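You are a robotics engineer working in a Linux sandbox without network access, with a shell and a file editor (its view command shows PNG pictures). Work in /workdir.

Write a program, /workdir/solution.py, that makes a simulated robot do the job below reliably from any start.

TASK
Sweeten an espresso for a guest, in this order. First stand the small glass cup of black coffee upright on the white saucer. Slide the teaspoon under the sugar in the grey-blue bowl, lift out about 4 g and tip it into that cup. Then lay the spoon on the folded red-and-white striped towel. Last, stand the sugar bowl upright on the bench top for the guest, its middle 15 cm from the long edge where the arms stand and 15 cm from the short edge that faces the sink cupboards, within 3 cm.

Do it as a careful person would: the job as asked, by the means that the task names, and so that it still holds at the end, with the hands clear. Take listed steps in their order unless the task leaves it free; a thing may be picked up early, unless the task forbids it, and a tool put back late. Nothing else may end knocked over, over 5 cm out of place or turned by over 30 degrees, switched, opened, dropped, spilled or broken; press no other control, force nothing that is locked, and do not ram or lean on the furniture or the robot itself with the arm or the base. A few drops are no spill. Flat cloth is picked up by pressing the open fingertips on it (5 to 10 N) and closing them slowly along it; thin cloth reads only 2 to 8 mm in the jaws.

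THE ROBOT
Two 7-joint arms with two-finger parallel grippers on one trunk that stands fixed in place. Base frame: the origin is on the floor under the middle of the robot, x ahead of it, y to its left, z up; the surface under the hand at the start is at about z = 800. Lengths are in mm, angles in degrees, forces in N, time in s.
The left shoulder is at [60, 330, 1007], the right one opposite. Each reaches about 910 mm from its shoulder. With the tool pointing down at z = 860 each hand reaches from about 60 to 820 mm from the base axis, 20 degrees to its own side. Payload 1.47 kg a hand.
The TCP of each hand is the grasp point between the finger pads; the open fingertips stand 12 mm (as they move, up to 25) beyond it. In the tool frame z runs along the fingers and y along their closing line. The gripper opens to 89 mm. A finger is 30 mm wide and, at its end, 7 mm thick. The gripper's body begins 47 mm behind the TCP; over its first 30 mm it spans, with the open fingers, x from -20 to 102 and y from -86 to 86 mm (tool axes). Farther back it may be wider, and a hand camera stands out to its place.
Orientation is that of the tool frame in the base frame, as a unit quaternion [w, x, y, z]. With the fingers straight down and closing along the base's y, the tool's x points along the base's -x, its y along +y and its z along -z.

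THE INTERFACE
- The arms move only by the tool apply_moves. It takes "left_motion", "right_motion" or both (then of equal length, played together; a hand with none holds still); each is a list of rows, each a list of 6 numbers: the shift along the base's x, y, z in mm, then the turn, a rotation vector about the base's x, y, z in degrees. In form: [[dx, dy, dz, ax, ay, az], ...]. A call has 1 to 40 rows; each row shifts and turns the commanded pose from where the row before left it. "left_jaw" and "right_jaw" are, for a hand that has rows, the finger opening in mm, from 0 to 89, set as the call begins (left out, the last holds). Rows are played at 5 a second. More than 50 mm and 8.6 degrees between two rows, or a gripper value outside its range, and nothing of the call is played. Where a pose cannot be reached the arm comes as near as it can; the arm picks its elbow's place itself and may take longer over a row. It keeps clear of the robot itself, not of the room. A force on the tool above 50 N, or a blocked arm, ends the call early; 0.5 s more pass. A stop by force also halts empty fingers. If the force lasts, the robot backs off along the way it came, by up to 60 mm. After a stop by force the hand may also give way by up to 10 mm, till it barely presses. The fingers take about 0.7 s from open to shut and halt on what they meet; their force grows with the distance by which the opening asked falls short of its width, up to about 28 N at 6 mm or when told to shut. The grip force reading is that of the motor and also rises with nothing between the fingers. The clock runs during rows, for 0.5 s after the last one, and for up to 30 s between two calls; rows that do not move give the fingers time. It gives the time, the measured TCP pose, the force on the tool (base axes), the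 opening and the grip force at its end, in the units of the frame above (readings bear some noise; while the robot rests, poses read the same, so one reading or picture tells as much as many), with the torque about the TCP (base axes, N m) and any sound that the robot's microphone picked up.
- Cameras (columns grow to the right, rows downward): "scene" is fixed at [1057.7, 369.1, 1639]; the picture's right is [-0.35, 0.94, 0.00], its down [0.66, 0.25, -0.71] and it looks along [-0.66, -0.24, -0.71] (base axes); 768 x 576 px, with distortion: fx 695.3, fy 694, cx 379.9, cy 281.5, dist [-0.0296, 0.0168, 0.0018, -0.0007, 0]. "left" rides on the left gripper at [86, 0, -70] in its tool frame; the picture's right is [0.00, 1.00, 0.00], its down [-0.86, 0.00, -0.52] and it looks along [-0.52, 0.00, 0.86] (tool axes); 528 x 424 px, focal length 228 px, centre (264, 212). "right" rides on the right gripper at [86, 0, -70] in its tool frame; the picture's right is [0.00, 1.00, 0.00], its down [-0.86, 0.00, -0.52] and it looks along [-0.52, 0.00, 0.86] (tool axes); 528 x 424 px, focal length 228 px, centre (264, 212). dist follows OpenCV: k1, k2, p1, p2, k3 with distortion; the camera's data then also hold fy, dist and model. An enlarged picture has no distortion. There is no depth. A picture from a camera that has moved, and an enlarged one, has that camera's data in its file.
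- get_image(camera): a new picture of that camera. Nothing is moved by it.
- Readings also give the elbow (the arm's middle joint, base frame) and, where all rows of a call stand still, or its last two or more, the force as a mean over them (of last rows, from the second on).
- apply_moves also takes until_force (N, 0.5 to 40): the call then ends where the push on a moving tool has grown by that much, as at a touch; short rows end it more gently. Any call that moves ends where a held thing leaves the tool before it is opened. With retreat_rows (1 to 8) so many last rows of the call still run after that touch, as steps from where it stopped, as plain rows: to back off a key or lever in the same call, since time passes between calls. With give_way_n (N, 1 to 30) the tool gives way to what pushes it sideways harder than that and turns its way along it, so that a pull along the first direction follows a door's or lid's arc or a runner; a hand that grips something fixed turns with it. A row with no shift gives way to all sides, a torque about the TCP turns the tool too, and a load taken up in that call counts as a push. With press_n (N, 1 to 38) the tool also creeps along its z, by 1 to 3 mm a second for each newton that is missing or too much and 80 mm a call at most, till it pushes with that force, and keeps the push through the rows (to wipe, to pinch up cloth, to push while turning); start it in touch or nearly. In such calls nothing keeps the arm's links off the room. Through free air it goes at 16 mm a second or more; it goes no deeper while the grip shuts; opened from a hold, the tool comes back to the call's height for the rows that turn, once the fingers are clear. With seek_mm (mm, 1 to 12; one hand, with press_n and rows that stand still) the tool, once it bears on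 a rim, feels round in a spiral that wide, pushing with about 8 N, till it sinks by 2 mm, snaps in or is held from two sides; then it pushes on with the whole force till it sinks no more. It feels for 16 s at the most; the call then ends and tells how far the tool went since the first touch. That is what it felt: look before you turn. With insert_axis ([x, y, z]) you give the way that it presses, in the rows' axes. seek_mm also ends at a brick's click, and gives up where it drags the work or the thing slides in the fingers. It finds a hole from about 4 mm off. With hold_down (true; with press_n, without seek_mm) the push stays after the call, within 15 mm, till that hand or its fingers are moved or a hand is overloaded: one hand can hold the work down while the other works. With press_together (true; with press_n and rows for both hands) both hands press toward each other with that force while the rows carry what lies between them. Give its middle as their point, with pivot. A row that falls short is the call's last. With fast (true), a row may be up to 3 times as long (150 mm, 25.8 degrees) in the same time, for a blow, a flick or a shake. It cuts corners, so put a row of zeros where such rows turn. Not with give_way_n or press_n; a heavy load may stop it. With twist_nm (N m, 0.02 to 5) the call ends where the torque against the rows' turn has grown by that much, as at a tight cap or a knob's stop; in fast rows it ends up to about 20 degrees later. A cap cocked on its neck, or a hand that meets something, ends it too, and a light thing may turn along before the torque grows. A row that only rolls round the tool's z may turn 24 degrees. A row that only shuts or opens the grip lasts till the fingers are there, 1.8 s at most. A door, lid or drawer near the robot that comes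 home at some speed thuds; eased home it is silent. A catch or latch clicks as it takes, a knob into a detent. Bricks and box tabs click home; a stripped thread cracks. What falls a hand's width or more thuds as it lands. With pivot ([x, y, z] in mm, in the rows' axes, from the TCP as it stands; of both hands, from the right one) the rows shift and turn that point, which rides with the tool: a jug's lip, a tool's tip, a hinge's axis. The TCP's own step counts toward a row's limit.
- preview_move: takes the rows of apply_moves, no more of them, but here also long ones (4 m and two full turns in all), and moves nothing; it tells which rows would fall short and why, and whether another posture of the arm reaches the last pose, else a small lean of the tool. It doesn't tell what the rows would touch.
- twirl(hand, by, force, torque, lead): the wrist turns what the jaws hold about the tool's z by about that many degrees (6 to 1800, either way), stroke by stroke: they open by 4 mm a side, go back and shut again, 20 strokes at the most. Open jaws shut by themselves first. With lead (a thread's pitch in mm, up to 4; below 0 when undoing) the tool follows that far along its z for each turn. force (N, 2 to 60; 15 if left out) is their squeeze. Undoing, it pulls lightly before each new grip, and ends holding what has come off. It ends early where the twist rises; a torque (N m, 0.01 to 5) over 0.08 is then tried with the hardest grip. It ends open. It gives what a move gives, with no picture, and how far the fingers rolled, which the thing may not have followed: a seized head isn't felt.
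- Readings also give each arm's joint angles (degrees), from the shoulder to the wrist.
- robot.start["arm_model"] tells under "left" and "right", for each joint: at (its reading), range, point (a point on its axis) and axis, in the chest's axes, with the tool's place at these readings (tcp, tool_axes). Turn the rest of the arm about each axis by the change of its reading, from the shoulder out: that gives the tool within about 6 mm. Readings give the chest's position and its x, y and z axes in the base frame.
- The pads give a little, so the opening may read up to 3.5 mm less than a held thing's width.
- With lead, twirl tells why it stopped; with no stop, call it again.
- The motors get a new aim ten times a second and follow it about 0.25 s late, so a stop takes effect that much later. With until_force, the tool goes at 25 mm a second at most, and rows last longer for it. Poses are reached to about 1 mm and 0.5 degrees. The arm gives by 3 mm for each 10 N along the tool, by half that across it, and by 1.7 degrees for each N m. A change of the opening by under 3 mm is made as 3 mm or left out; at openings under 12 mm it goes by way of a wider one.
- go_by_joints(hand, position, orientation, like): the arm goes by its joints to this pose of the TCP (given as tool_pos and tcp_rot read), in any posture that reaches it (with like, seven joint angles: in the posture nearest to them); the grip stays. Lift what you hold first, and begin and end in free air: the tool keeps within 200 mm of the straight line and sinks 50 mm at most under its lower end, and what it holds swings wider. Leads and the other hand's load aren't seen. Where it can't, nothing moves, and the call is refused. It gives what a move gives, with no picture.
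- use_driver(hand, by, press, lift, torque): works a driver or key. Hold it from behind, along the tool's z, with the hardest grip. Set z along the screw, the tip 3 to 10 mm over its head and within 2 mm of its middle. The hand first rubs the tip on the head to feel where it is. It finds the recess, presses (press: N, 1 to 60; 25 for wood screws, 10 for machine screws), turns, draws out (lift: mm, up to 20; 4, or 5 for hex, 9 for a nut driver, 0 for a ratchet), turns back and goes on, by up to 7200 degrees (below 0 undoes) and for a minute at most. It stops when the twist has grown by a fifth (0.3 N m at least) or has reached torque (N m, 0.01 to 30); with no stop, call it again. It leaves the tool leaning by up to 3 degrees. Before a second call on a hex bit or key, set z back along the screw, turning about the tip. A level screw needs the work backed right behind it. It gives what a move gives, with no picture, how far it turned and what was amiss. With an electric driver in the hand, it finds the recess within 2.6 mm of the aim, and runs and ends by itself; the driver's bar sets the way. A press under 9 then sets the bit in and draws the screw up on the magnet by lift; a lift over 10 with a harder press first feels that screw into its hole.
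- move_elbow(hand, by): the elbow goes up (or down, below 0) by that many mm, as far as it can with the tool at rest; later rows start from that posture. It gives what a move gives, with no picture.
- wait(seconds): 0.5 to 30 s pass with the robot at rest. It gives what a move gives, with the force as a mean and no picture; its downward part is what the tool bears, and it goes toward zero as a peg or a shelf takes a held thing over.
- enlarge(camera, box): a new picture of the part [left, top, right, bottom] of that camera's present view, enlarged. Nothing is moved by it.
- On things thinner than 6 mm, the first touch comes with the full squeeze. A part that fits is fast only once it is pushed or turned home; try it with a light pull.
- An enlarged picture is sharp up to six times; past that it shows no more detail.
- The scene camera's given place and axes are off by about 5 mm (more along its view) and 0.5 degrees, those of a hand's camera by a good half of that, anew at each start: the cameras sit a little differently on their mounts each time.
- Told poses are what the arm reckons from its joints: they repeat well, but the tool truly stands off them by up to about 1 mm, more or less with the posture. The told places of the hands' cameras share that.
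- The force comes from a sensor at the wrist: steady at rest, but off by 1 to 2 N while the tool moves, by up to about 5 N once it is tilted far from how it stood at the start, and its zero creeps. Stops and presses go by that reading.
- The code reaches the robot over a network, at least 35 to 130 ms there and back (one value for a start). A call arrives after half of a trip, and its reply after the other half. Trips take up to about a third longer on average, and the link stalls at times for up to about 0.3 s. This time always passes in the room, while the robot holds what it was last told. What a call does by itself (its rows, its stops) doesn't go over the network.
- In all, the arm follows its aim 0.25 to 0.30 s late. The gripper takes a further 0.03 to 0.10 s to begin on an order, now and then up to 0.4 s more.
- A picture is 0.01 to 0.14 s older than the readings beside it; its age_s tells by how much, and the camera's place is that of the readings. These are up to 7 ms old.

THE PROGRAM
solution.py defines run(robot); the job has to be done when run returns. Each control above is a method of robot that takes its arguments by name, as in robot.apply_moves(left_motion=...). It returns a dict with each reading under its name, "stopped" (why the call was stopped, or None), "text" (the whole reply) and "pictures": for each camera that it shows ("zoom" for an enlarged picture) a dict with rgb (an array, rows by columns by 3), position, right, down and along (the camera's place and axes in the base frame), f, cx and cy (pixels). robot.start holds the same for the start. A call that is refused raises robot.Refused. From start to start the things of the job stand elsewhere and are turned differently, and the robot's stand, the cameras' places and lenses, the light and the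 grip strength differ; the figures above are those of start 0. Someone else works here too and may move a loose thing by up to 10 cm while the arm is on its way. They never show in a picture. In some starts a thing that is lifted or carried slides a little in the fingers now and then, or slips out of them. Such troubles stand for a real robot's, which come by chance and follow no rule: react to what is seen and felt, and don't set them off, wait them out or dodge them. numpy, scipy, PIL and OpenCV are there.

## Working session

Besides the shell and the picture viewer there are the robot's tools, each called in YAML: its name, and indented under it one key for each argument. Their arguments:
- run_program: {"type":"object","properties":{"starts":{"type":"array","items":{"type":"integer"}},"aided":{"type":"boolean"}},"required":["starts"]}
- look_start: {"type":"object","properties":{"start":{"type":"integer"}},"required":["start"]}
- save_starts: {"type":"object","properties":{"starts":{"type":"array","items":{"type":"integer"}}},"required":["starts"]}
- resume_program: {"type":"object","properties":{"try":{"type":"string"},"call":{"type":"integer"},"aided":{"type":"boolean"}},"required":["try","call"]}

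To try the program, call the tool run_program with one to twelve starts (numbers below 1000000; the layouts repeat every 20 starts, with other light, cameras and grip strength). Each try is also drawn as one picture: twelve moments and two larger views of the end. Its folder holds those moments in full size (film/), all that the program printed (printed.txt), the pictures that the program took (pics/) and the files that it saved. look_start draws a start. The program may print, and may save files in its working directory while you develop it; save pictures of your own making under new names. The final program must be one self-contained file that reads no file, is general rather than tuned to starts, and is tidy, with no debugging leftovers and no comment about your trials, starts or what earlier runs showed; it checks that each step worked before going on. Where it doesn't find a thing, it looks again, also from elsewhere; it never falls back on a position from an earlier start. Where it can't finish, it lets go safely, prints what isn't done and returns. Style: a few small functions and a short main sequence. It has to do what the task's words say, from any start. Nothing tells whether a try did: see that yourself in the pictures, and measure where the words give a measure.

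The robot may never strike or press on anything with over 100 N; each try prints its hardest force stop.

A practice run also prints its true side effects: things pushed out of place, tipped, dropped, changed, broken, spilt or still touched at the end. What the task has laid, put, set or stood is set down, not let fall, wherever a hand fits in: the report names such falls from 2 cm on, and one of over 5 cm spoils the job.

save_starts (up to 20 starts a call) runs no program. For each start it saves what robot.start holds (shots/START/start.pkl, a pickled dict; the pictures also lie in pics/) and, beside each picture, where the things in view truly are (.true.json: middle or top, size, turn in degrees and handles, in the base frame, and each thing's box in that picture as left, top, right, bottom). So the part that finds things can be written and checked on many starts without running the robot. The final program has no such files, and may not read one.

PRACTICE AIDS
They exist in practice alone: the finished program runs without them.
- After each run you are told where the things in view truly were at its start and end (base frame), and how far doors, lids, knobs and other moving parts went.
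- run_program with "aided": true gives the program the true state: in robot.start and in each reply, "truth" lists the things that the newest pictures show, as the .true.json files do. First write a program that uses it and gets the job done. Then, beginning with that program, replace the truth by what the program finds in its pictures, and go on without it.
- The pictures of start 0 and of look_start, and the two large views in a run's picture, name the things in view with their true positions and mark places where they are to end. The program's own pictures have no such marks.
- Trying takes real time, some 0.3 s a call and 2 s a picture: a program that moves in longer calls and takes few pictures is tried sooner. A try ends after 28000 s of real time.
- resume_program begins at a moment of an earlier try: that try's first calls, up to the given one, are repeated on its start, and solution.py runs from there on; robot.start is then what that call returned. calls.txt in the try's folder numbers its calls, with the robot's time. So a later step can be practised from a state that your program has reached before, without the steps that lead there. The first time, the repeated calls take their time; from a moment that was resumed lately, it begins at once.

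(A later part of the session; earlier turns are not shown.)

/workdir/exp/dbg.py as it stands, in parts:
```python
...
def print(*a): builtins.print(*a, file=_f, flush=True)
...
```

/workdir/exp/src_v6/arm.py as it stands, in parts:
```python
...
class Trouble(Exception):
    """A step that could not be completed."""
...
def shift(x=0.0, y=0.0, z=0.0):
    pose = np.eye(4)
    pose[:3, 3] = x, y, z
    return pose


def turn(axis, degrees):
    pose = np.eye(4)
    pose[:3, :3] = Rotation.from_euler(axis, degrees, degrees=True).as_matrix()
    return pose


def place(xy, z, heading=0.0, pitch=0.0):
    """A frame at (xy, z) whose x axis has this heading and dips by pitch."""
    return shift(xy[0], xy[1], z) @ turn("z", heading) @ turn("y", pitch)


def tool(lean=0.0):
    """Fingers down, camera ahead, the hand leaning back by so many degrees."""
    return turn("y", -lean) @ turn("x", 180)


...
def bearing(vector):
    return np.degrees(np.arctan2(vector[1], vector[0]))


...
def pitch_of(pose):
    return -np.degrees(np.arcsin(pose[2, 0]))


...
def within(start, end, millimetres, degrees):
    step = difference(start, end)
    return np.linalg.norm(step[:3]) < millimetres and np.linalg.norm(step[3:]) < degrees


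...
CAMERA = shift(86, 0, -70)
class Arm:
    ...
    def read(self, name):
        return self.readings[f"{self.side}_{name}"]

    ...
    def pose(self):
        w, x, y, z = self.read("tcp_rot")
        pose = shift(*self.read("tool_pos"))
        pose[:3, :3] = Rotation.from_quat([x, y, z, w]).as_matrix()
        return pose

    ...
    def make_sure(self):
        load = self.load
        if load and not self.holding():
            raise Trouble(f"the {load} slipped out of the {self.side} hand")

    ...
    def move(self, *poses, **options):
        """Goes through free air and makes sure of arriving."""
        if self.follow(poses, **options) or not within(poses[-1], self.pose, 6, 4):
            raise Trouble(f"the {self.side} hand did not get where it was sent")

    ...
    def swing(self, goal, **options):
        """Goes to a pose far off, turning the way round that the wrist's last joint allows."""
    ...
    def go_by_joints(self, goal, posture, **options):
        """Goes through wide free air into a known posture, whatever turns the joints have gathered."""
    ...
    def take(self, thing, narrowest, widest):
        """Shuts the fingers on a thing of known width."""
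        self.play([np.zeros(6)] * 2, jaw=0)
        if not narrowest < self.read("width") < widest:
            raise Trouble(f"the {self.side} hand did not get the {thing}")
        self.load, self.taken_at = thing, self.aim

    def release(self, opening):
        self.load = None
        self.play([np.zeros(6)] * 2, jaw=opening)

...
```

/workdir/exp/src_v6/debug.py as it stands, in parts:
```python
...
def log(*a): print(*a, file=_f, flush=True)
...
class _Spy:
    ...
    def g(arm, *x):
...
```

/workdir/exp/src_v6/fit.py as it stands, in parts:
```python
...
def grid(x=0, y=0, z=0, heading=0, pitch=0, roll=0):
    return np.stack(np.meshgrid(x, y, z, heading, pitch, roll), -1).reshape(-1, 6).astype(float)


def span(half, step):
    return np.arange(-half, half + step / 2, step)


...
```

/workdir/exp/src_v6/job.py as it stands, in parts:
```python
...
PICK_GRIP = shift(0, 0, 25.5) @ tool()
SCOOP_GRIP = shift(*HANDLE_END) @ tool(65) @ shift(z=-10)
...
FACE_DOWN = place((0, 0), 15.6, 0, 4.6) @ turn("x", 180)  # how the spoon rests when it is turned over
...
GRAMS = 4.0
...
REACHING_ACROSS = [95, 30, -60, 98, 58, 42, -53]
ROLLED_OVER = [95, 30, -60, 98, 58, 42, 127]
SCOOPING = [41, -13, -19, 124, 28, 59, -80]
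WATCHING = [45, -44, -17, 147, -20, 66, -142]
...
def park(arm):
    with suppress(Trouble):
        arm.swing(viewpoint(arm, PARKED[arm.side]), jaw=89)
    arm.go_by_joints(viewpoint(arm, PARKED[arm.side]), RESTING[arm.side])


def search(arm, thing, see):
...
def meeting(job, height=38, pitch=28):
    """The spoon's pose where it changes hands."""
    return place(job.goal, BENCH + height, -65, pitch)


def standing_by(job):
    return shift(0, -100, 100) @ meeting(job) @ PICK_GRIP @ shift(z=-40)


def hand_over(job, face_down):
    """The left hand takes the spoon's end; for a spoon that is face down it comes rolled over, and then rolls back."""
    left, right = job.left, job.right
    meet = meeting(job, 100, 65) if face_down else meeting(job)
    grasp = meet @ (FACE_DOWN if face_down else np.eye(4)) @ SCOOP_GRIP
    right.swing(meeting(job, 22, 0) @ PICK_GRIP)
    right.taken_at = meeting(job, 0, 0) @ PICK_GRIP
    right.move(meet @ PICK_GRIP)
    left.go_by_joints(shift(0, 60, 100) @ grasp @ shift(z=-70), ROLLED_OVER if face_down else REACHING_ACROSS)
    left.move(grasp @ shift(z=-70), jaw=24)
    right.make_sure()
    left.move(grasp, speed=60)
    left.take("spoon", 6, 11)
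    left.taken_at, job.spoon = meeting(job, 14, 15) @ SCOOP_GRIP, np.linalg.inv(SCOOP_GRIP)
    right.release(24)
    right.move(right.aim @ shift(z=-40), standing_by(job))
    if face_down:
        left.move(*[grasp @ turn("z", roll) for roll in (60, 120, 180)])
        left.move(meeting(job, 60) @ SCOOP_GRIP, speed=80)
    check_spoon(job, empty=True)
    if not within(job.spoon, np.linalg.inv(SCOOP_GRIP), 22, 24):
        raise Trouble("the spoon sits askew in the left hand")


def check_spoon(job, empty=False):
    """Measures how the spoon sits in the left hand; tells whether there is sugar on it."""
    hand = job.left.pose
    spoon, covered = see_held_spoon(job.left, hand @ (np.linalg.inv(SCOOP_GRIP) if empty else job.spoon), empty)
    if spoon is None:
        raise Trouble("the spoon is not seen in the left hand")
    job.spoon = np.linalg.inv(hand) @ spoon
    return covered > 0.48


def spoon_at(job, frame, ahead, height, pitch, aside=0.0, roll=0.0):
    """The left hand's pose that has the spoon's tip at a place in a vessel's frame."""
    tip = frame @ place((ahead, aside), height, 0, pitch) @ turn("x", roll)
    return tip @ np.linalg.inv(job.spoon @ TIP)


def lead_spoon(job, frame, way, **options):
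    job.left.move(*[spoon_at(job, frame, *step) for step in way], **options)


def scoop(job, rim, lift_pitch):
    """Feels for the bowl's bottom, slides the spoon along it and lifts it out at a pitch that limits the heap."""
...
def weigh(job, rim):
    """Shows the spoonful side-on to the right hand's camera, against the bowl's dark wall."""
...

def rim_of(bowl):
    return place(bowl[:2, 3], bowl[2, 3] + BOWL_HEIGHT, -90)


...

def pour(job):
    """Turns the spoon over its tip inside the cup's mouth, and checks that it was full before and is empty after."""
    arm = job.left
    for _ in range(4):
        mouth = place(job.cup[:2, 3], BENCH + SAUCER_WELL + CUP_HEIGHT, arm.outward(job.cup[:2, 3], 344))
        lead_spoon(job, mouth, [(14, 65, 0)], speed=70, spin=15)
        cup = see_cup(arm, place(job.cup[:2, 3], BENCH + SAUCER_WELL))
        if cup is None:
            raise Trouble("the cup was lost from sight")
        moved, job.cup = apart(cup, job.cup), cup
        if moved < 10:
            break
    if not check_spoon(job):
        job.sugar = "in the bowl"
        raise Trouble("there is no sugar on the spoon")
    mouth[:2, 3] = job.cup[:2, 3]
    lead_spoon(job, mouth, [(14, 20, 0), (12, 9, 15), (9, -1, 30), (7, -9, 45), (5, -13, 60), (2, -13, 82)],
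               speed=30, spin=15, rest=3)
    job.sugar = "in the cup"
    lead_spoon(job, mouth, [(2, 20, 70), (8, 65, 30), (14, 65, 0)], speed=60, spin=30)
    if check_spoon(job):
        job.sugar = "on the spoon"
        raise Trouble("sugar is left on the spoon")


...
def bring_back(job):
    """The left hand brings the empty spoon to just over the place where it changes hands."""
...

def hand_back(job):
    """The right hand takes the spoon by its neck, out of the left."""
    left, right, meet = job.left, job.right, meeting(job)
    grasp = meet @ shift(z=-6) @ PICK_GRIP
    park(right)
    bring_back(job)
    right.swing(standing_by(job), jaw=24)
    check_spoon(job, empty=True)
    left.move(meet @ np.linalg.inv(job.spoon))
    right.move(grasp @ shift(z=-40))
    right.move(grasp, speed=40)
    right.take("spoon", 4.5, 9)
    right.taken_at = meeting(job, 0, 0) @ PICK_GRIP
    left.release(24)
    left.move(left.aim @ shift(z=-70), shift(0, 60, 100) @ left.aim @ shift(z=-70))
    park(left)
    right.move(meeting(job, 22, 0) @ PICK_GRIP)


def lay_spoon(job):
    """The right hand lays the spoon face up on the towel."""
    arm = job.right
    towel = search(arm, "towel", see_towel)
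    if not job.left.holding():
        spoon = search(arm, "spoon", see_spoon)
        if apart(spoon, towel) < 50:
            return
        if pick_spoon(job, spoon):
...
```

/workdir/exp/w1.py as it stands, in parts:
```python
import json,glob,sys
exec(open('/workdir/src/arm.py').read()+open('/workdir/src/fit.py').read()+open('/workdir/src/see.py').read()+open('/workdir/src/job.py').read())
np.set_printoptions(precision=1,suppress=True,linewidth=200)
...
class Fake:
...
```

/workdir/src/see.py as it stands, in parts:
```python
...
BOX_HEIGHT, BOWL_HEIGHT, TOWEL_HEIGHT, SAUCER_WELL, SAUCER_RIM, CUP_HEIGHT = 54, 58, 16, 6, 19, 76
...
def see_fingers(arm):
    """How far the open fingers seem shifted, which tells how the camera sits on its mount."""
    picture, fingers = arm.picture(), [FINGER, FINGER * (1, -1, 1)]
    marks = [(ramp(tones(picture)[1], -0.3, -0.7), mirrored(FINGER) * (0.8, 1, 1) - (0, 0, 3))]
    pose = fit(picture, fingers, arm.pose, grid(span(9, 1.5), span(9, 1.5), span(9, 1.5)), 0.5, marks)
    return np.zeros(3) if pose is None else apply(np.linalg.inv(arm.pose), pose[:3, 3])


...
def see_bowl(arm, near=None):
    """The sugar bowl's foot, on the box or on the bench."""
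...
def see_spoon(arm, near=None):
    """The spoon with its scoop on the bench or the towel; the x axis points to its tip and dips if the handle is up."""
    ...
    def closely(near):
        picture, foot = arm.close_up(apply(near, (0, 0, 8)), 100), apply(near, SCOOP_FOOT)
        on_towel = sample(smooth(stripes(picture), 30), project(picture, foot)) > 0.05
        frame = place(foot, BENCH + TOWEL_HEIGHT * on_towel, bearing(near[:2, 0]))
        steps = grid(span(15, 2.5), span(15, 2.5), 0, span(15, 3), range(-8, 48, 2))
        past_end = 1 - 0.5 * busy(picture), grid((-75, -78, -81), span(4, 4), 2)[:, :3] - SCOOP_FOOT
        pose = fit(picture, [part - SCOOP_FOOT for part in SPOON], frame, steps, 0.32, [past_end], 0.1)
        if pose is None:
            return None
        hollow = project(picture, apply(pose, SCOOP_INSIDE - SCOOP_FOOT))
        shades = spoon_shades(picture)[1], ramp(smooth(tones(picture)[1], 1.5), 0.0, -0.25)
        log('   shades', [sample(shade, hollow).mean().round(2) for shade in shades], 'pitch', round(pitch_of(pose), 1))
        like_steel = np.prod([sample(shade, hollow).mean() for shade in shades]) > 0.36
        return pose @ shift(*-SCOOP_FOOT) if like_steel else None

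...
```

View /workdir/view/a.png

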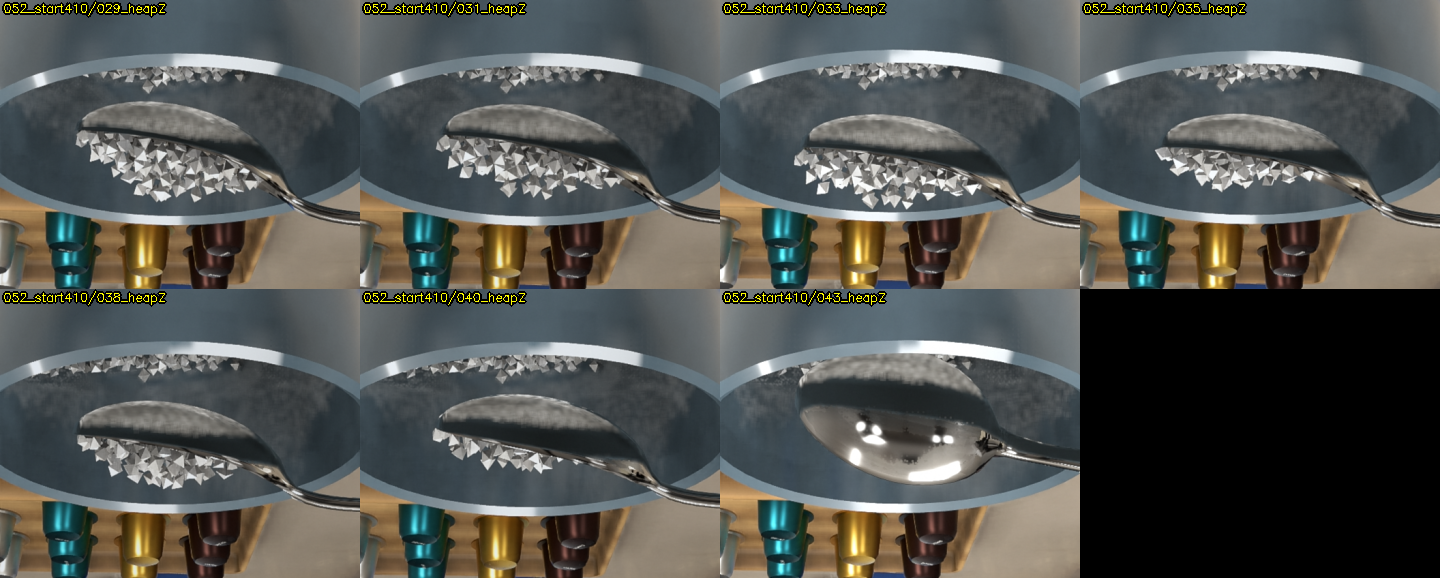

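```bash
cd /workdir && sed -n '120,240p' runs/052_start410/log.txt | grep " l \[" | sed 's/.* w \([0-9.]*\) .*/\1/' | tr '\n' ' '; echo; cat > exp/y5.py <<'E'
import glob,re
for f in sorted(glob.glob('/workdir/runs/0[345]*/log.txt')):
    L=open(f).read().split('\n'); 
    for i,l in enumerate(L):
        if l.startswith('SEE held_spoon') and 'None' not in l:
            m=re.findall(r'\[([^\]]*)\]',l); roll=float(m[1].split()[2])
            w=[float(re.search(r' w ([\d.]+)',x).group(1)) for x in L[max(0,i-12):i] if ' l [' in x]
            if abs(roll)>7:
                later=[]
                for x in L[i:]:
                    if 'STEP' in x or 'TROUBLE' in x: break
                    if ' l [' in x: later.append(float(re.search(r' w ([\d.]+)',x).group(1)))
                print(f.split('/')[-2],i,'roll',roll,'w',w[-1:] , 'later min',min(later) if later else None)
E
python exp/y5.py
```

```text
88.8 24.0 24.0 8.8 8.8 8.8 8.8 8.8 8.8 8.8 8.8 8.8 8.8 8.8 8.8 8.8 8.8 8.8 8.8 8.8 8.8 8.8 8.8 8.8 8.8 8.8 8.8 8.8 8.8 8.8 8.8 8.8 8.8 8.8 8.8 3.6 3.6 3.6 3.6 3.6 3.6 3.6 3.2 
030_start201 152 roll -9.2 w [8.8] later min None
030_start205 189 roll 9.3 w [8.8] later min 8.8
030_start206 152 roll -15.8 w [8.8] later min 8.8
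030_start206 187 roll -14.1 w [8.8] later min 8.8
030_start206 192 roll -19.1 w [8.8] later min None
030_start206 205 roll -30.4 w [8.4] later min 8.4
031_start213 159 roll -15.5 w [8.7] later min 0.0
031_start213 281 roll 9.5 w [8.7] later min None
031_start214 210 roll -15.3 w [8.8] later min 8.8
031_start217 106 roll -7.2 w [8.7] later min 8.7
031_start217 183 roll -8.9 w [8.7] later min 8.7
031_start217 188 roll -8.8 w [8.7] later min None
032_start207 60 roll 10.1 w [8.8] later min 8.8
033_start202 60 roll 7.5 w [8.9] later min 8.9
033_start214 60 roll 7.1 w [8.8] later min 8.8
034_start27 385 roll -16.1 w [8.8] later min 8.8
034_start27 441 roll -17.9 w [8.8] later min 8.8
034_start27 446 roll -20.3 w [8.8] later min None
034_start27 459 roll -29.9 w [8.8] later min 8.8
035_start215 201 roll -15.8 w [9.4] later min 9.0
035_start215 236 roll -14.2 w [9.0] later min 9.0
035_start215 241 roll -15.9 w [9.0] later min None
035_start215 254 roll -24.2 w [9.0] later min 9.0
036_start27 178 roll -16.0 w [8.8] later min 8.8
036_start27 213 roll -22.1 w [8.8] later min 8.8
036_start27 218 roll -19.0 w [8.8] later min None
036_start27 231 roll -29.0 w [8.8] later min 8.8
037_start301 152 roll -8.6 w [8.6] later min None
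037_start308 147 roll 11.5 w [8.8] later min 8.8
037_start309 173 roll -15.7 w [9.1] later min 3.6
037_start309 372 roll -16.6 w [9.1] later min 0.0
038_start206 141 roll -9.3 w [8.8] later min 8.8
038_start206 146 roll -7.8 w [8.8] later min None
038_start310 147 roll -10.1 w [8.8] later min 8.8
040_start213 236 roll 17.1 w [8.7] later min 8.4
040_start213 244 roll 17.6 w [8.7] later min 8.4
040_start213 465 roll -16.3 w [9.1] later min 8.4
040_start213 473 roll -17.2 w [8.7] later min 8.4
040_start213 556 roll -13.2 w [8.4] later min None
040_start305 304 roll -16.2 w [9.2] later min 8.8
040_start305 312 roll -15.6 w [8.8] later min 8.8
040_start309 145 roll 7.2 w [8.9] later min 8.9
040_start315 162 roll 9.0 w [8.8] later min 8.8
040_start315 197 roll 10.1 w [8.8] later min 8.8
041_start213 324 roll 9.7 w [8.7] later min 8.7
041_start305 222 roll -8.0 w [8.8] later min 8.8
041_start334 145 roll -11.4 w [8.9] later min 8.9
041_start337 125 roll -16.2 w [8.9] later min 8.9
041_start337 181 roll -18.6 w [8.9] later min 8.9
041_start337 186 roll -17.5 w [8.9] later min None
041_start337 202 roll -12.9 w [8.9] later min 8.9
050_start7 238 roll -14.6 w [9.2] later min 8.8
052_start410 136 roll -16.6 w [8.8] later min 3.2
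```

```bash
cd /workdir && cat > exp/y6.py <<'E'
import glob,re
import numpy as np
rows=[]
for f in sorted(glob.glob('/workdir/runs/0[345]*/log.txt')):
    L=open(f).read().split('\n'); 
    for i,l in enumerate(L):
        if l.startswith('SEE held_spoon') and 'None' not in l:
            P=L[max(0,i-16):i]
            lw=[float(re.search(r' w ([\d.]+)',x).group(1)) for x in P if ' l [' in x]
            if not any(w>20 for w in lw): continue
            m=re.findall(r'\[([^\]]*)\]',l); roll=float(m[1].split()[2])
            j7=[int(re.findall(r'\[([^\]]*)\]',x)[2].split()[-1]) for x in P if ' l [' in x and ' w 2' in x]
            rw=[float(re.search(r' w ([\d.]+)',x).group(1)) for x in L[max(0,i-24):i] if ' r [' in x]
            rw=[w for w in rw if w<12]
            sp=[x for x in L[:i] if x.startswith('SEE spoon')][-1:]; sh=[x for x in L[:i] if 'shades' in x][-1:]
            tr=[x[8:40] for x in L[:i] if 'TROUBLE' in x][-1:]
            rows.append((roll,f.split('/')[-2],j7[-1:],rw[-1:],lw[-1],sh and sh[0].split('pitch')[-1],tr))
rows.sort()
for r in rows:
    if abs(r[0])>6 or (r[2] and r[2][0]>60): print(*r)
print(len(rows),np.percentile([r[0] for r in rows if not r[6]],[0,5,25,50,75,95,100]))
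print(np.percentile([r[3][0] for r in rows if r[3]],[0,5,25,50,75,95,100]))
E
python exp/y6.py
```

```text
-17.2 040_start213 [-65] [6.8] 8.7  0.5 ['no spoonful came near enough to ']
-16.6 037_start309 [-36] [6.7] 9.1  1.0 ['no spoonful came near enough to ']
-16.6 052_start410 [-65] [6.8] 8.8  1.4 ['the spoon slipped out of the rig']
-16.3 040_start213 [-65] [6.8] 9.1  0.5 ['no spoonful came near enough to ']
-16.2 040_start305 [-64] [6.8] 9.2  0.9 ['the spoon slipped out of the lef']
-16.2 041_start337 [-53] [6.8] 8.9  0.1 []
-16.1 034_start27 [-65] [6.8] 8.8  1.3 ['the spoon was lost from sight']
-16.0 036_start27 [-65] [6.8] 8.8  1.6 ['the spoon slipped out of the rig']
-15.8 030_start206 [-65] [6.8] 8.8 [] ['the spoon slipped out of the rig']
-15.8 035_start215 [-65] [6.6] 9.4  1.3 ['the spoon slipped out of the rig']
-15.7 037_start309 [-38] [6.7] 9.1  0.6 ['the spoon slipped out of the rig']
-15.6 040_start305 [-64] [6.8] 8.8  0.9 ['the spoon slipped out of the lef']
-15.5 031_start213 [-66] [6.8] 8.7 [] ['the spoon was lost from sight']
-14.6 050_start7 [-65] [6.8] 9.2  0.6 ['the left hand did not get where ']
-7.2 031_start217 [-54] [6.7] 8.7 [] []
-6.7 030_start201 [-55] [6.8] 8.8 [] []
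0.6 032_start207 [117] [6.5] 8.8  7.8 []
0.7 033_start202 [127] [6.7] 8.9  8.0 []
1.0 033_start202 [127] [6.7] 8.9  8.0 []
1.2 032_start207 [117] [6.5] 8.8  7.8 []
1.6 033_start214 [120] [6.7] 8.8  4.8 []
1.8 033_start214 [120] [6.7] 8.8  4.8 []
2.5 033_start218 [127] [6.8] 8.8  0.4 []
3.1 033_start211 [127] [6.8] 8.8  8.6 []
3.2 033_start211 [127] [6.8] 8.8  8.6 []
4.5 033_start211 [127] [6.8] 8.8  0.7 []
6.2 030_start205 [-65] [6.8] 8.8 [] []
7.1 033_start214 [123] [6.7] 8.8  -0.2 []
7.5 033_start202 [127] [6.7] 8.9  0.7 []
9.0 040_start315 [-65] [6.8] 8.8  1.2 ['the spoon slipped out of the rig']
10.1 032_start207 [118] [6.8] 8.8  0.3 []
17.1 040_start213 [-65] [6.8] 8.7  1.8 ['the right hand did not get where']
17.6 040_start213 [-65] [6.8] 8.7  1.8 ['the right hand did not get where']
97 [-16.2   -5.98  -2.2   -0.1    1.5    6.29  10.1 ]
[6.1 6.5 6.7 6.8 6.8 6.8 6.9]
```

```bash
cd /workdir && cat > exp/y7.py <<'E'
import glob,re
n=0
for f in sorted(glob.glob('/workdir/runs/0[2345]*/log.txt')):
    L=open(f).read().split('\n'); n+=1
    for i,l in enumerate(L):
        if 'TROUBLE' in l and 'spoon slipped out of the left' in l:
            P=[x for x in L[:i] if ' l [' in x]
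            w=[float(re.search(r' w ([\d.]+)',x).group(1)) for x in P]
            k=max(j for j in range(len(w)) if w[j]>20)
            t=lambda x: float(x.split()[0])
            nxt=[x[:46] for x in L[i:] if x.startswith('SEE spoon') and 'None' not in x][:1]
            print(f.split('/')[-2],'held %.0f s'%(t(P[-1])-t(P[min(k+1,len(P)-1)])),re.search(r'\[[^\]]*\]',P[-1]).group(0),nxt)
print(n)
E
python exp/y7.py; grep -l "left hand" runs/04[238]*/printed.txt | while read f; do echo $f: $(head -3 $f); done; tail -32 runs/051_start107/log.txt | cut -c1-130 | head -30
```

```text
021_start142 held 5 s [ 512. -278.  944.] ['SEE spoon [ 508.2 -256.9  800. ] -84 err [2.2 ']
027_start147 held 5 s [ 461. -231.  942.] ['SEE spoon [ 466.  -209.6  800. ] -66 err [2.  ']
027_start147 held 49 s [648. 278. 926.] []
027_start187 held 50 s [628. 274. 930.] ['SEE spoon [ 539.9 -554.2  800. ] 13 err [-107.']
028_start47 held 6 s [ 462. -228.  943.] ['SEE spoon [ 435.9 -205.9  800. ] -56 err [-0.1']
028_start47 held 47 s [590. 170. 946.] ['SEE spoon [543.5  54.5 800. ] -19 err [1.5 2.5']
029_start27 held 6 s [ 452. -165.  965.] ['SEE spoon [ 440.4 -160.9  800. ] -72 err [-1.6']
030_start209 held 105 s [ 402. -231.  882.] ['SEE spoon [ 420.7 -260.8  800. ] -67 err [ 0.7']
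031_start213 held 4 s [ 457. -230.  922.] ['SEE spoon [ 469.7 -269.1  800. ] -71 err [-2.3']
031_start215 held 76 s [ 505. -234.  955.] ['SEE spoon [ 450.8 -220.1  800. ] -67 err [-1.2']
037_start305 held 6 s [ 457. -149.  969.] ['SEE spoon [ 445.1 -168.7  823.1] -68 err [-1.9']
037_start309 held 5 s [ 403. -233.  919.] ['SEE spoon [ 422.1 -264.4  801.3] -68 err [ 0.1']
040_start305 held 6 s [ 460. -228.  943.] ['SEE spoon [ 443.2 -196.3  800.6] -59 err [ 0.2']
041_start213 held 6 s [ 454. -169.  963.] ['SEE spoon [ 450.4 -207.1  801.6] -75 err [-2.6']
051_start107 held 183 s [613. 145. 948.] ['SEE spoon [590.1 169.4 801.6] -89 err ']
051_start27 held 5 s [ 457. -234.  943.] ['SEE spoon [ 441.  -205.2  800.2] -56 err ']
116
runs/042_start400/printed.txt: The spoon slipped out of the left hand. The job is done.
runs/042_start402/printed.txt: The spoon slipped out of the left hand. The spoon slipped out of the right hand. The job is done.
runs/042_start406/printed.txt: The spoon slipped out of the left hand. The job is done.
runs/042_start409/printed.txt: The spoon slipped out of the left hand. The spoon slipped out of the right hand. The job is done.
runs/042_start410/printed.txt: The spoon slipped out of the left hand. The job is done.
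runs/043_start414/printed.txt: The spoon slipped out of the right hand. The spoon slipped out of the left hand. The spoon slipped out of the right hand.
runs/043_start420/printed.txt: The spoon slipped out of the right hand. The spoon slipped out of the left hand. The right hand did not get the spoon.
runs/043_start423/printed.txt: The spoon slipped out of the left hand. The job is done.
runs/048_start425/printed.txt: The spoon slipped out of the left hand. The job is done.
runs/048_start430/printed.txt: The spoon has shifted in the left hand. The spoon was lost from sight. The spoon was lost from sight.
runs/048_start435/printed.txt: The cup has slid in the left hand. The job is done.
   266.0 r [ 448. -326. 1048.] h 59 F [-0.3, 1.6, -1.1] w 88.8 [ 24 -31 -30 135  11  60 -68] ez 1281 
   rec 29 spoon
   fit 0.05 of 0.01 [133.8 180.7   0.  271.4   0.    0. ]
   rec 30 spoonZ
   fit 0.36 of 0.32 [  4.7   1.    0.   -4.8 -11.1   0. ]
   shades [np.float32(0.48), np.float32(0.39)] pitch -11.1
   fit 0.03 of 0.01 [165.7 182.    0.  272.3   0.    0. ]
   rec 31 spoonZ
   fit 0.31 of 0.32 [  2.8 -10.5   0.    7.6  -7.5   0. ]
   fit 0.01 of 0.01 [-88.  286.4   0.   88.2   0.    0. ]
   rec 32 spoonZ
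   fit 0.3 of 0.32 [ 0.7 -2.   0.   6.5  1.4  0. ]
SEE spoon None
   275.6 r [ 580. -164. 1048.] h 18 F [-0.5, 1.4, -1.1] w 88.8 [ 19  -7  -2 122   0  37   0] ez 1304 
   rec 33 spoon
   fit 0.14 of 0.01 [-26.9 328.9   0.  269.3   0.    0. ]
   rec 34 spoonZ
   fit 0.41 of 0.32 [4.3 1.4 0.  1.9 2.  0. ]
   shades [np.float32(0.99), np.float32(0.6)] pitch 2.0
SEE spoon [590.1 169.4 801.6] -89 err 
   285.6 r [588. 102. 973.] h -67 F [0.4, 0.2, -0.7] w 21.6 [ 41  62   2  20  -8  99 108] ez 1098 
TROUBLE the right hand did not get where it was sent
   286.7 l [ 450.  392. 1048.] h -46 F [0.2, 0.2, 0.2] w 88.8 [ 19 -33 -34 136   7  58 -62] ez 1277 
   287.5 l [ 450.  391. 1048.] h -46 F [0.1, 0.2, 0.2] w 88.8 [ 19 -33 -33 136   7  57 -62] ez 1277 
BY JOINTS from [ 19 -33 -33 136   7  57 -62]
   289.1 l [ 450.  391. 1048.] h -46 F [0.2, 0.1, 0.2] w 88.8 [ 19 -33 -34 136   7  58 -62] ez 1277 
   291.3 r [588. 102. 973.] h -67 F [0.1, 0.1, -0.4] w 33.6 [ 41  62   2  21  -8  99 108] ez 1099 
   292.1 r [587. 103. 975.] h -67 F [0.2, 0.1, -0.5] w 33.6 [ 41  62   2  21  -8  99 108] ez 1101 
   292.9 r [586. 102. 978.] h -67 F [0.2, 0.5, -0.1] w 33.6 [ 41  61   2  21  -8  99 108] ez 1103 
   297.0 r [ 462. -422. 1048.] h 32 F [-0.4, 2.1, -1.1] w 88.4 [ 33 -41 -46 136 -12  53 -38] ez 1253 
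```

```bash
cd /workdir && python - <<'E'
s=open('src/see.py').read()
s=s.replace("""        steps = grid(span(15, 2.5), span(15, 2.5), 0, span(15, 3), range(-8, 48, 2))
""","""        end_hidden = np.linalg.norm(arm.pose[:3, 3] - near[:3, 3]) < 100
        pitches = pitch_of(near) + span(6, 2) if end_hidden else range(-8, 48, 2)
        steps = grid(span(15, 2.5), span(15, 2.5), 0, span(15, 3), pitches)
""")
open('src/see.py','w').write(s)

s=open('src/job.py').read()
old=s[s.index("def hand_over"):s.index("def check_spoon")]
new='''def pass_left(job, grasp):
    """The left hand takes the end of the spoon that the right holds out, and the right stands back."""
    left, right = job.left, job.right
    right.make_sure()
    left.move(grasp, speed=60)
    left.take("spoon", 6, 11)
    left.taken_at, job.spoon = meeting(job, 14, 15) @ SCOOP_GRIP, np.linalg.inv(SCOOP_GRIP)
    right.release(24)
    right.move(right.aim @ shift(z=-40), standing_by(job))


def pass_right(job):
    """The right hand takes the neck of the spoon that the left holds out, and the left lets go."""
    left, right, grasp = job.left, job.right, meeting(job) @ shift(z=-6) @ PICK_GRIP
    left.move(meeting(job) @ np.linalg.inv(job.spoon))
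    right.move(grasp @ shift(z=-40))
    right.move(grasp, speed=40)
    right.take("spoon", 4.5, 9)
    right.taken_at = meeting(job, 0, 0) @ PICK_GRIP
    left.release(24)


def sits_well(job, millimetres, degrees):
    """Whether the left hand has the handle by its edges, and as it was meant to within these limits."""
    return job.left.read("width") > 6 and within(job.spoon, np.linalg.inv(SCOOP_GRIP), millimetres, degrees)


def hand_over(job, face_down):
    """Gives the spoon to the left hand, which comes rolled over if it is face down, and regrips it if it is askew."""
    left, right = job.left, job.right
    meet = meeting(job, 100, 65) if face_down else meeting(job)
    grasp = meet @ (FACE_DOWN if face_down else np.eye(4)) @ SCOOP_GRIP
    right.swing(meeting(job, 22, 0) @ PICK_GRIP)
    right.taken_at = meeting(job, 0, 0) @ PICK_GRIP
    right.move(meet @ PICK_GRIP)
    left.go_by_joints(shift(0, 60, 100) @ grasp @ shift(z=-70), ROLLED_OVER if face_down else REACHING_ACROSS)
    left.move(grasp @ shift(z=-70), jaw=24)
    pass_left(job, grasp)
    if face_down:
        left.move(*[grasp @ turn("z", roll) for roll in (60, 120, 180)])
        left.move(meeting(job, 60) @ SCOOP_GRIP, speed=80)
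    check_spoon(job, empty=True)
    if not sits_well(job, 22, 13):
        log('REGRIP')
        pass_right(job)
        pass_left(job, meeting(job) @ SCOOP_GRIP)
        check_spoon(job, empty=True)
    if not sits_well(job, 22, 24):
        raise Trouble("the spoon sits askew in the left hand")


'''
s=s.replace(old,new)
old=s[s.index("def hand_back"):s.index("def lay_spoon")]
new='''def hand_back(job):
    """Gives the spoon back to the right hand."""
    left, right = job.left, job.right
    park(right)
    bring_back(job)
    right.swing(standing_by(job), jaw=24)
    check_spoon(job, empty=True)
    pass_right(job)
    left.move(left.aim @ shift(z=-70), shift(0, 60, 100) @ left.aim @ shift(z=-70))
    park(left)
    right.move(meeting(job, 22, 0) @ PICK_GRIP)


'''
s=s.replace(old,new)
old=s[s.index("def rim_of"):s.index("def pour")]
new='''def trim(job, rim):
    """Tilts the spoon a little more each time while its heap is too big; returns the grams that are left."""
    grams = weigh(job, rim)
    for pitch in (37.5, 39.5, 41.5, 43.5):
        log('GRAMS', grams)
        if grams is None or grams < GRAMS + 0.5:
            break
        lead_spoon(job, rim, [(22, -4, 14), (24, -8, pitch)], speed=20, spin=15, rest=1)
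        lead_spoon(job, rim, [(22, 0, 14)], speed=20, spin=15)
        grams = weigh(job, rim)
    return grams


def rim_of(bowl):
    return place(bowl[:2, 3], bowl[2, 3] + BOWL_HEIGHT, -90)


def tip_back(job):
    lead_spoon(job, rim_of(job.bowl), [(8, -10, 30), (0, -20, 75), (-20, 30, 65)], speed=40, spin=25)
    job.sugar = "in the bowl"


def fill_spoon(job):
    """Scoops, and tips back and scoops again with a flatter lift, until the spoonful looks like 4 g."""
    left, right = job.left, job.right
    for tried, lift_pitch in enumerate((34.5, 32, 31, 30, 30)):
        above = spoon_at(job, rim_of(job.bowl), -20, 60, 35)
        left.swing(above, speed=100, spin=25)
        if tried == 0:
            left.go_by_joints(above, SCOOPING)
        bowl = see_bowl(left, job.bowl)
        if bowl is None:
            raise Trouble("the sugar bowl was lost from sight")
        job.bowl, rim = bowl, rim_of(bowl)
        eye = shift(-192, 0, 73) @ place(rim[:2, 3], rim[2, 3], 180) @ tool(-12) @ np.linalg.inv(CAMERA)
        if tried == 0:
            right.go_by_joints(shift(0, -170, 80) @ eye, WATCHING, jaw=89)
        right.move(eye)
        scoop(job, rim, lift_pitch)
        grams = trim(job, rim)
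        if grams is not None and abs(grams - GRAMS) < 0.5 + 0.1 * tried and sits_well(job, 40, 30):
            log('ACCEPTED', grams)
            lead_spoon(job, rim, [(20, 5, 10), (20, 35, 0)], speed=30, spin=15)
            job.sugar = "on the spoon"
            right.move(shift(0, -170, 80) @ eye)
            return
        tip_back(job)
        if grams is None or not sits_well(job, 28, 30):
            raise Trouble("the spoon has shifted in the left hand")
    raise Trouble("no spoonful came near enough to 4 g")


'''
s=s.replace(old,new)
open('src/job.py','w').write(s)
E
cat > exp/w2.py <<'E'
exec(open('/workdir/exp/w1.py').read().split("if __name__")[0])
sc=[]
def log(*a):
    if a[0]=='   fit': sc.append(round(float(a[1]),2))
def d(p): return np.r_[p[:3,3], bearing(p[:2,0]), pitch_of(p)]
err=see_fingers(Fake('048_start430',2)); print(err)
near=place((382,-150),800,-63)
for k in (143,146,148,155,157,164,166,168,175,177,179,183,185,206,208):
    a=Fake('048_start430',k); a.serves=lambda p:np.ones(len(p),bool); a.p['position']=a.p['position']-a.pose[:3,:3]@err
    r=see_spoon(a,near)
    print('pic',k,'hand z',a.pose[2,3].round(),'->',None if r is None else d(r),sc[-1])
    if r is not None: near=r
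E
python exp/w2.py
```

```text
[-1.1  3.   2. ]
pic 143 hand z 1048.0 -> [ 384.1 -150.6  799.9  -64.    -0.2] 0.47
pic 146 hand z 956.0 -> [ 380.7 -149.4  799.7  -63.    -0.4] 0.43
pic 148 hand z 872.0 -> [ 379.2 -150.2  800.3  -59.8    0.3] 0.35
pic 155 hand z 955.0 -> [ 380.1 -147.2  799.8  -60.1   -0.3] 0.36
pic 157 hand z 870.0 -> [ 379.4 -149.8  799.7  -59.6   -0.4] 0.37
pic 164 hand z 956.0 -> [ 380.2 -148.   799.1  -63.    -1.1] 0.4
pic 166 hand z 871.0 -> [ 386.7 -149.   794.5  -68.5   -6.7] 0.39
pic 168 hand z 847.0 -> [ 379.4 -151.2  796.2  -58.3   -4.6] 0.38
pic 175 hand z 956.0 -> [ 380.7 -148.4  799.6  -63.2   -0.5] 0.4
pic 177 hand z 871.0 -> [ 386.8 -148.9  794.   -68.6   -7.4] 0.39
pic 179 hand z 847.0 -> [ 378.9 -150.9  795.8  -58.3   -5.1] 0.38
pic 183 hand z 963.0 -> [ 376.4 -148.3  800.   -58.3    0. ] 0.4
pic 185 hand z 870.0 -> [ 379.1 -150.2  800.   -59.7    0. ] 0.36
pic 206 hand z 957.0 -> [ 379.5 -149.2  801.1  -61.5    1.4] 0.42
pic 208 hand z 871.0 -> [ 386.  -149.1  794.9  -67.4   -6.3] 0.39
```

```bash
cd /workdir && ls && ls src tools exp && wc -l src/*.py && cat tools/final.sh tools/mk.sh
```

```text
exp
pics
runs
shots
solution.py
src
start0
tools
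view
exp:
b1.py
b2.py
c1.py
c2.py
c3.py
c4.py
cal1.py
cl0.pkl
cl1.pkl
close.pkl
common.py
counted.pkl
cues0.pkl
cues1.pkl
d1.py
d2.py
dbg.py
e1.py
e2.py
e3.py
e4.py
e5.py
e6.py
e7.py
g1.py
h1.py
h2.py
h3.py
h4.py
hcommon.py
heaps.pkl
heaps_new.pkl
heaps_old.pkl
heaps_v3.pkl
job_v1.py
job_v2.py
k1.py
k2.py
p.py
s1.py
s2.py
s3.py
solution_final_v1.py
solution_final_v2.py
src_v3
src_v4
src_v5
src_v6
svmap.py
t1.py
t2.py
t3.py
t4.py
t5.py
t6.py
t7.py
u1.py
u10.py
u11.py
u12.py
u13.py
u14.py
u15.py
u16.py
u17.py
u2.py
u3.py
u4.py
u5.py
u6.py
u7.py
u8.py
u9.py
v1.py
w1.py
w2.pkl
w2.py
w3.py
w4.py
wide.pkl
x1.py
x2.py
x3.py
x4.py
x5.py
x6.py
x7.py
x8.py
x9.py
y1.py
y2.py
y3.py
y4.py
y5.py
y6.py
y7.py

src:
aided.py
arm.py
benchpour.py
cups.py
debug.py
fit.py
job.py
see.py
x.py

tools:
ana.py
base.py
clear.py
core.py
count.py
fake.py
final.sh
kin.py
lp.py
m.py
mk.sh
mont.py
pics.py
rec.py
show.py
sugar.py
sum.py
v.py
   34 src/aided.py
  224 src/arm.py
   35 src/benchpour.py
   22 src/cups.py
   62 src/debug.py
  129 src/fit.py
  540 src/job.py
  224 src/see.py
   28 src/x.py
 1298 total
#!/bin/sh
cd /workdir; cat src/arm.py src/fit.py src/see.py src/job.py | grep -v '^ *log(' > solution.py; python -c "import solution"
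awk 'length > 120 {print FILENAME": "FNR": "length}' solution.py
python - <<'P'
import ast,collections
t=ast.parse(open('/workdir/solution.py').read())
load=collections.Counter(); store=set()
for n in ast.walk(t):
    if isinstance(n,ast.Name): (load.update([n.id]) if isinstance(n.ctx,ast.Load) else store.add(n.id))
    if isinstance(n,ast.Attribute): (load.update([n.attr]) if isinstance(n.ctx,ast.Load) else store.add(n.attr))
    if isinstance(n,(ast.FunctionDef,ast.ClassDef)): store.add(n.name)
print('unused',sorted(s for s in store if not load[s]))
for f in ast.walk(t):
    if isinstance(f,ast.FunctionDef):
        l={n.id for n in ast.walk(f) if isinstance(n,ast.Name) and isinstance(n.ctx,ast.Load)}
        s={n.id for n in ast.walk(f) if isinstance(n,ast.Name) and isinstance(n.ctx,ast.Store)}|{a.arg for a in f.args.args}
        if s-l-{'_'}: print(f.name,s-l)
P
wc -l solution.py
#!/bin/sh
cd /workdir; for p in "$@"; do cat src/$p.py; done > solution.py; python -c "import solution" ; rm -f log.txt
```

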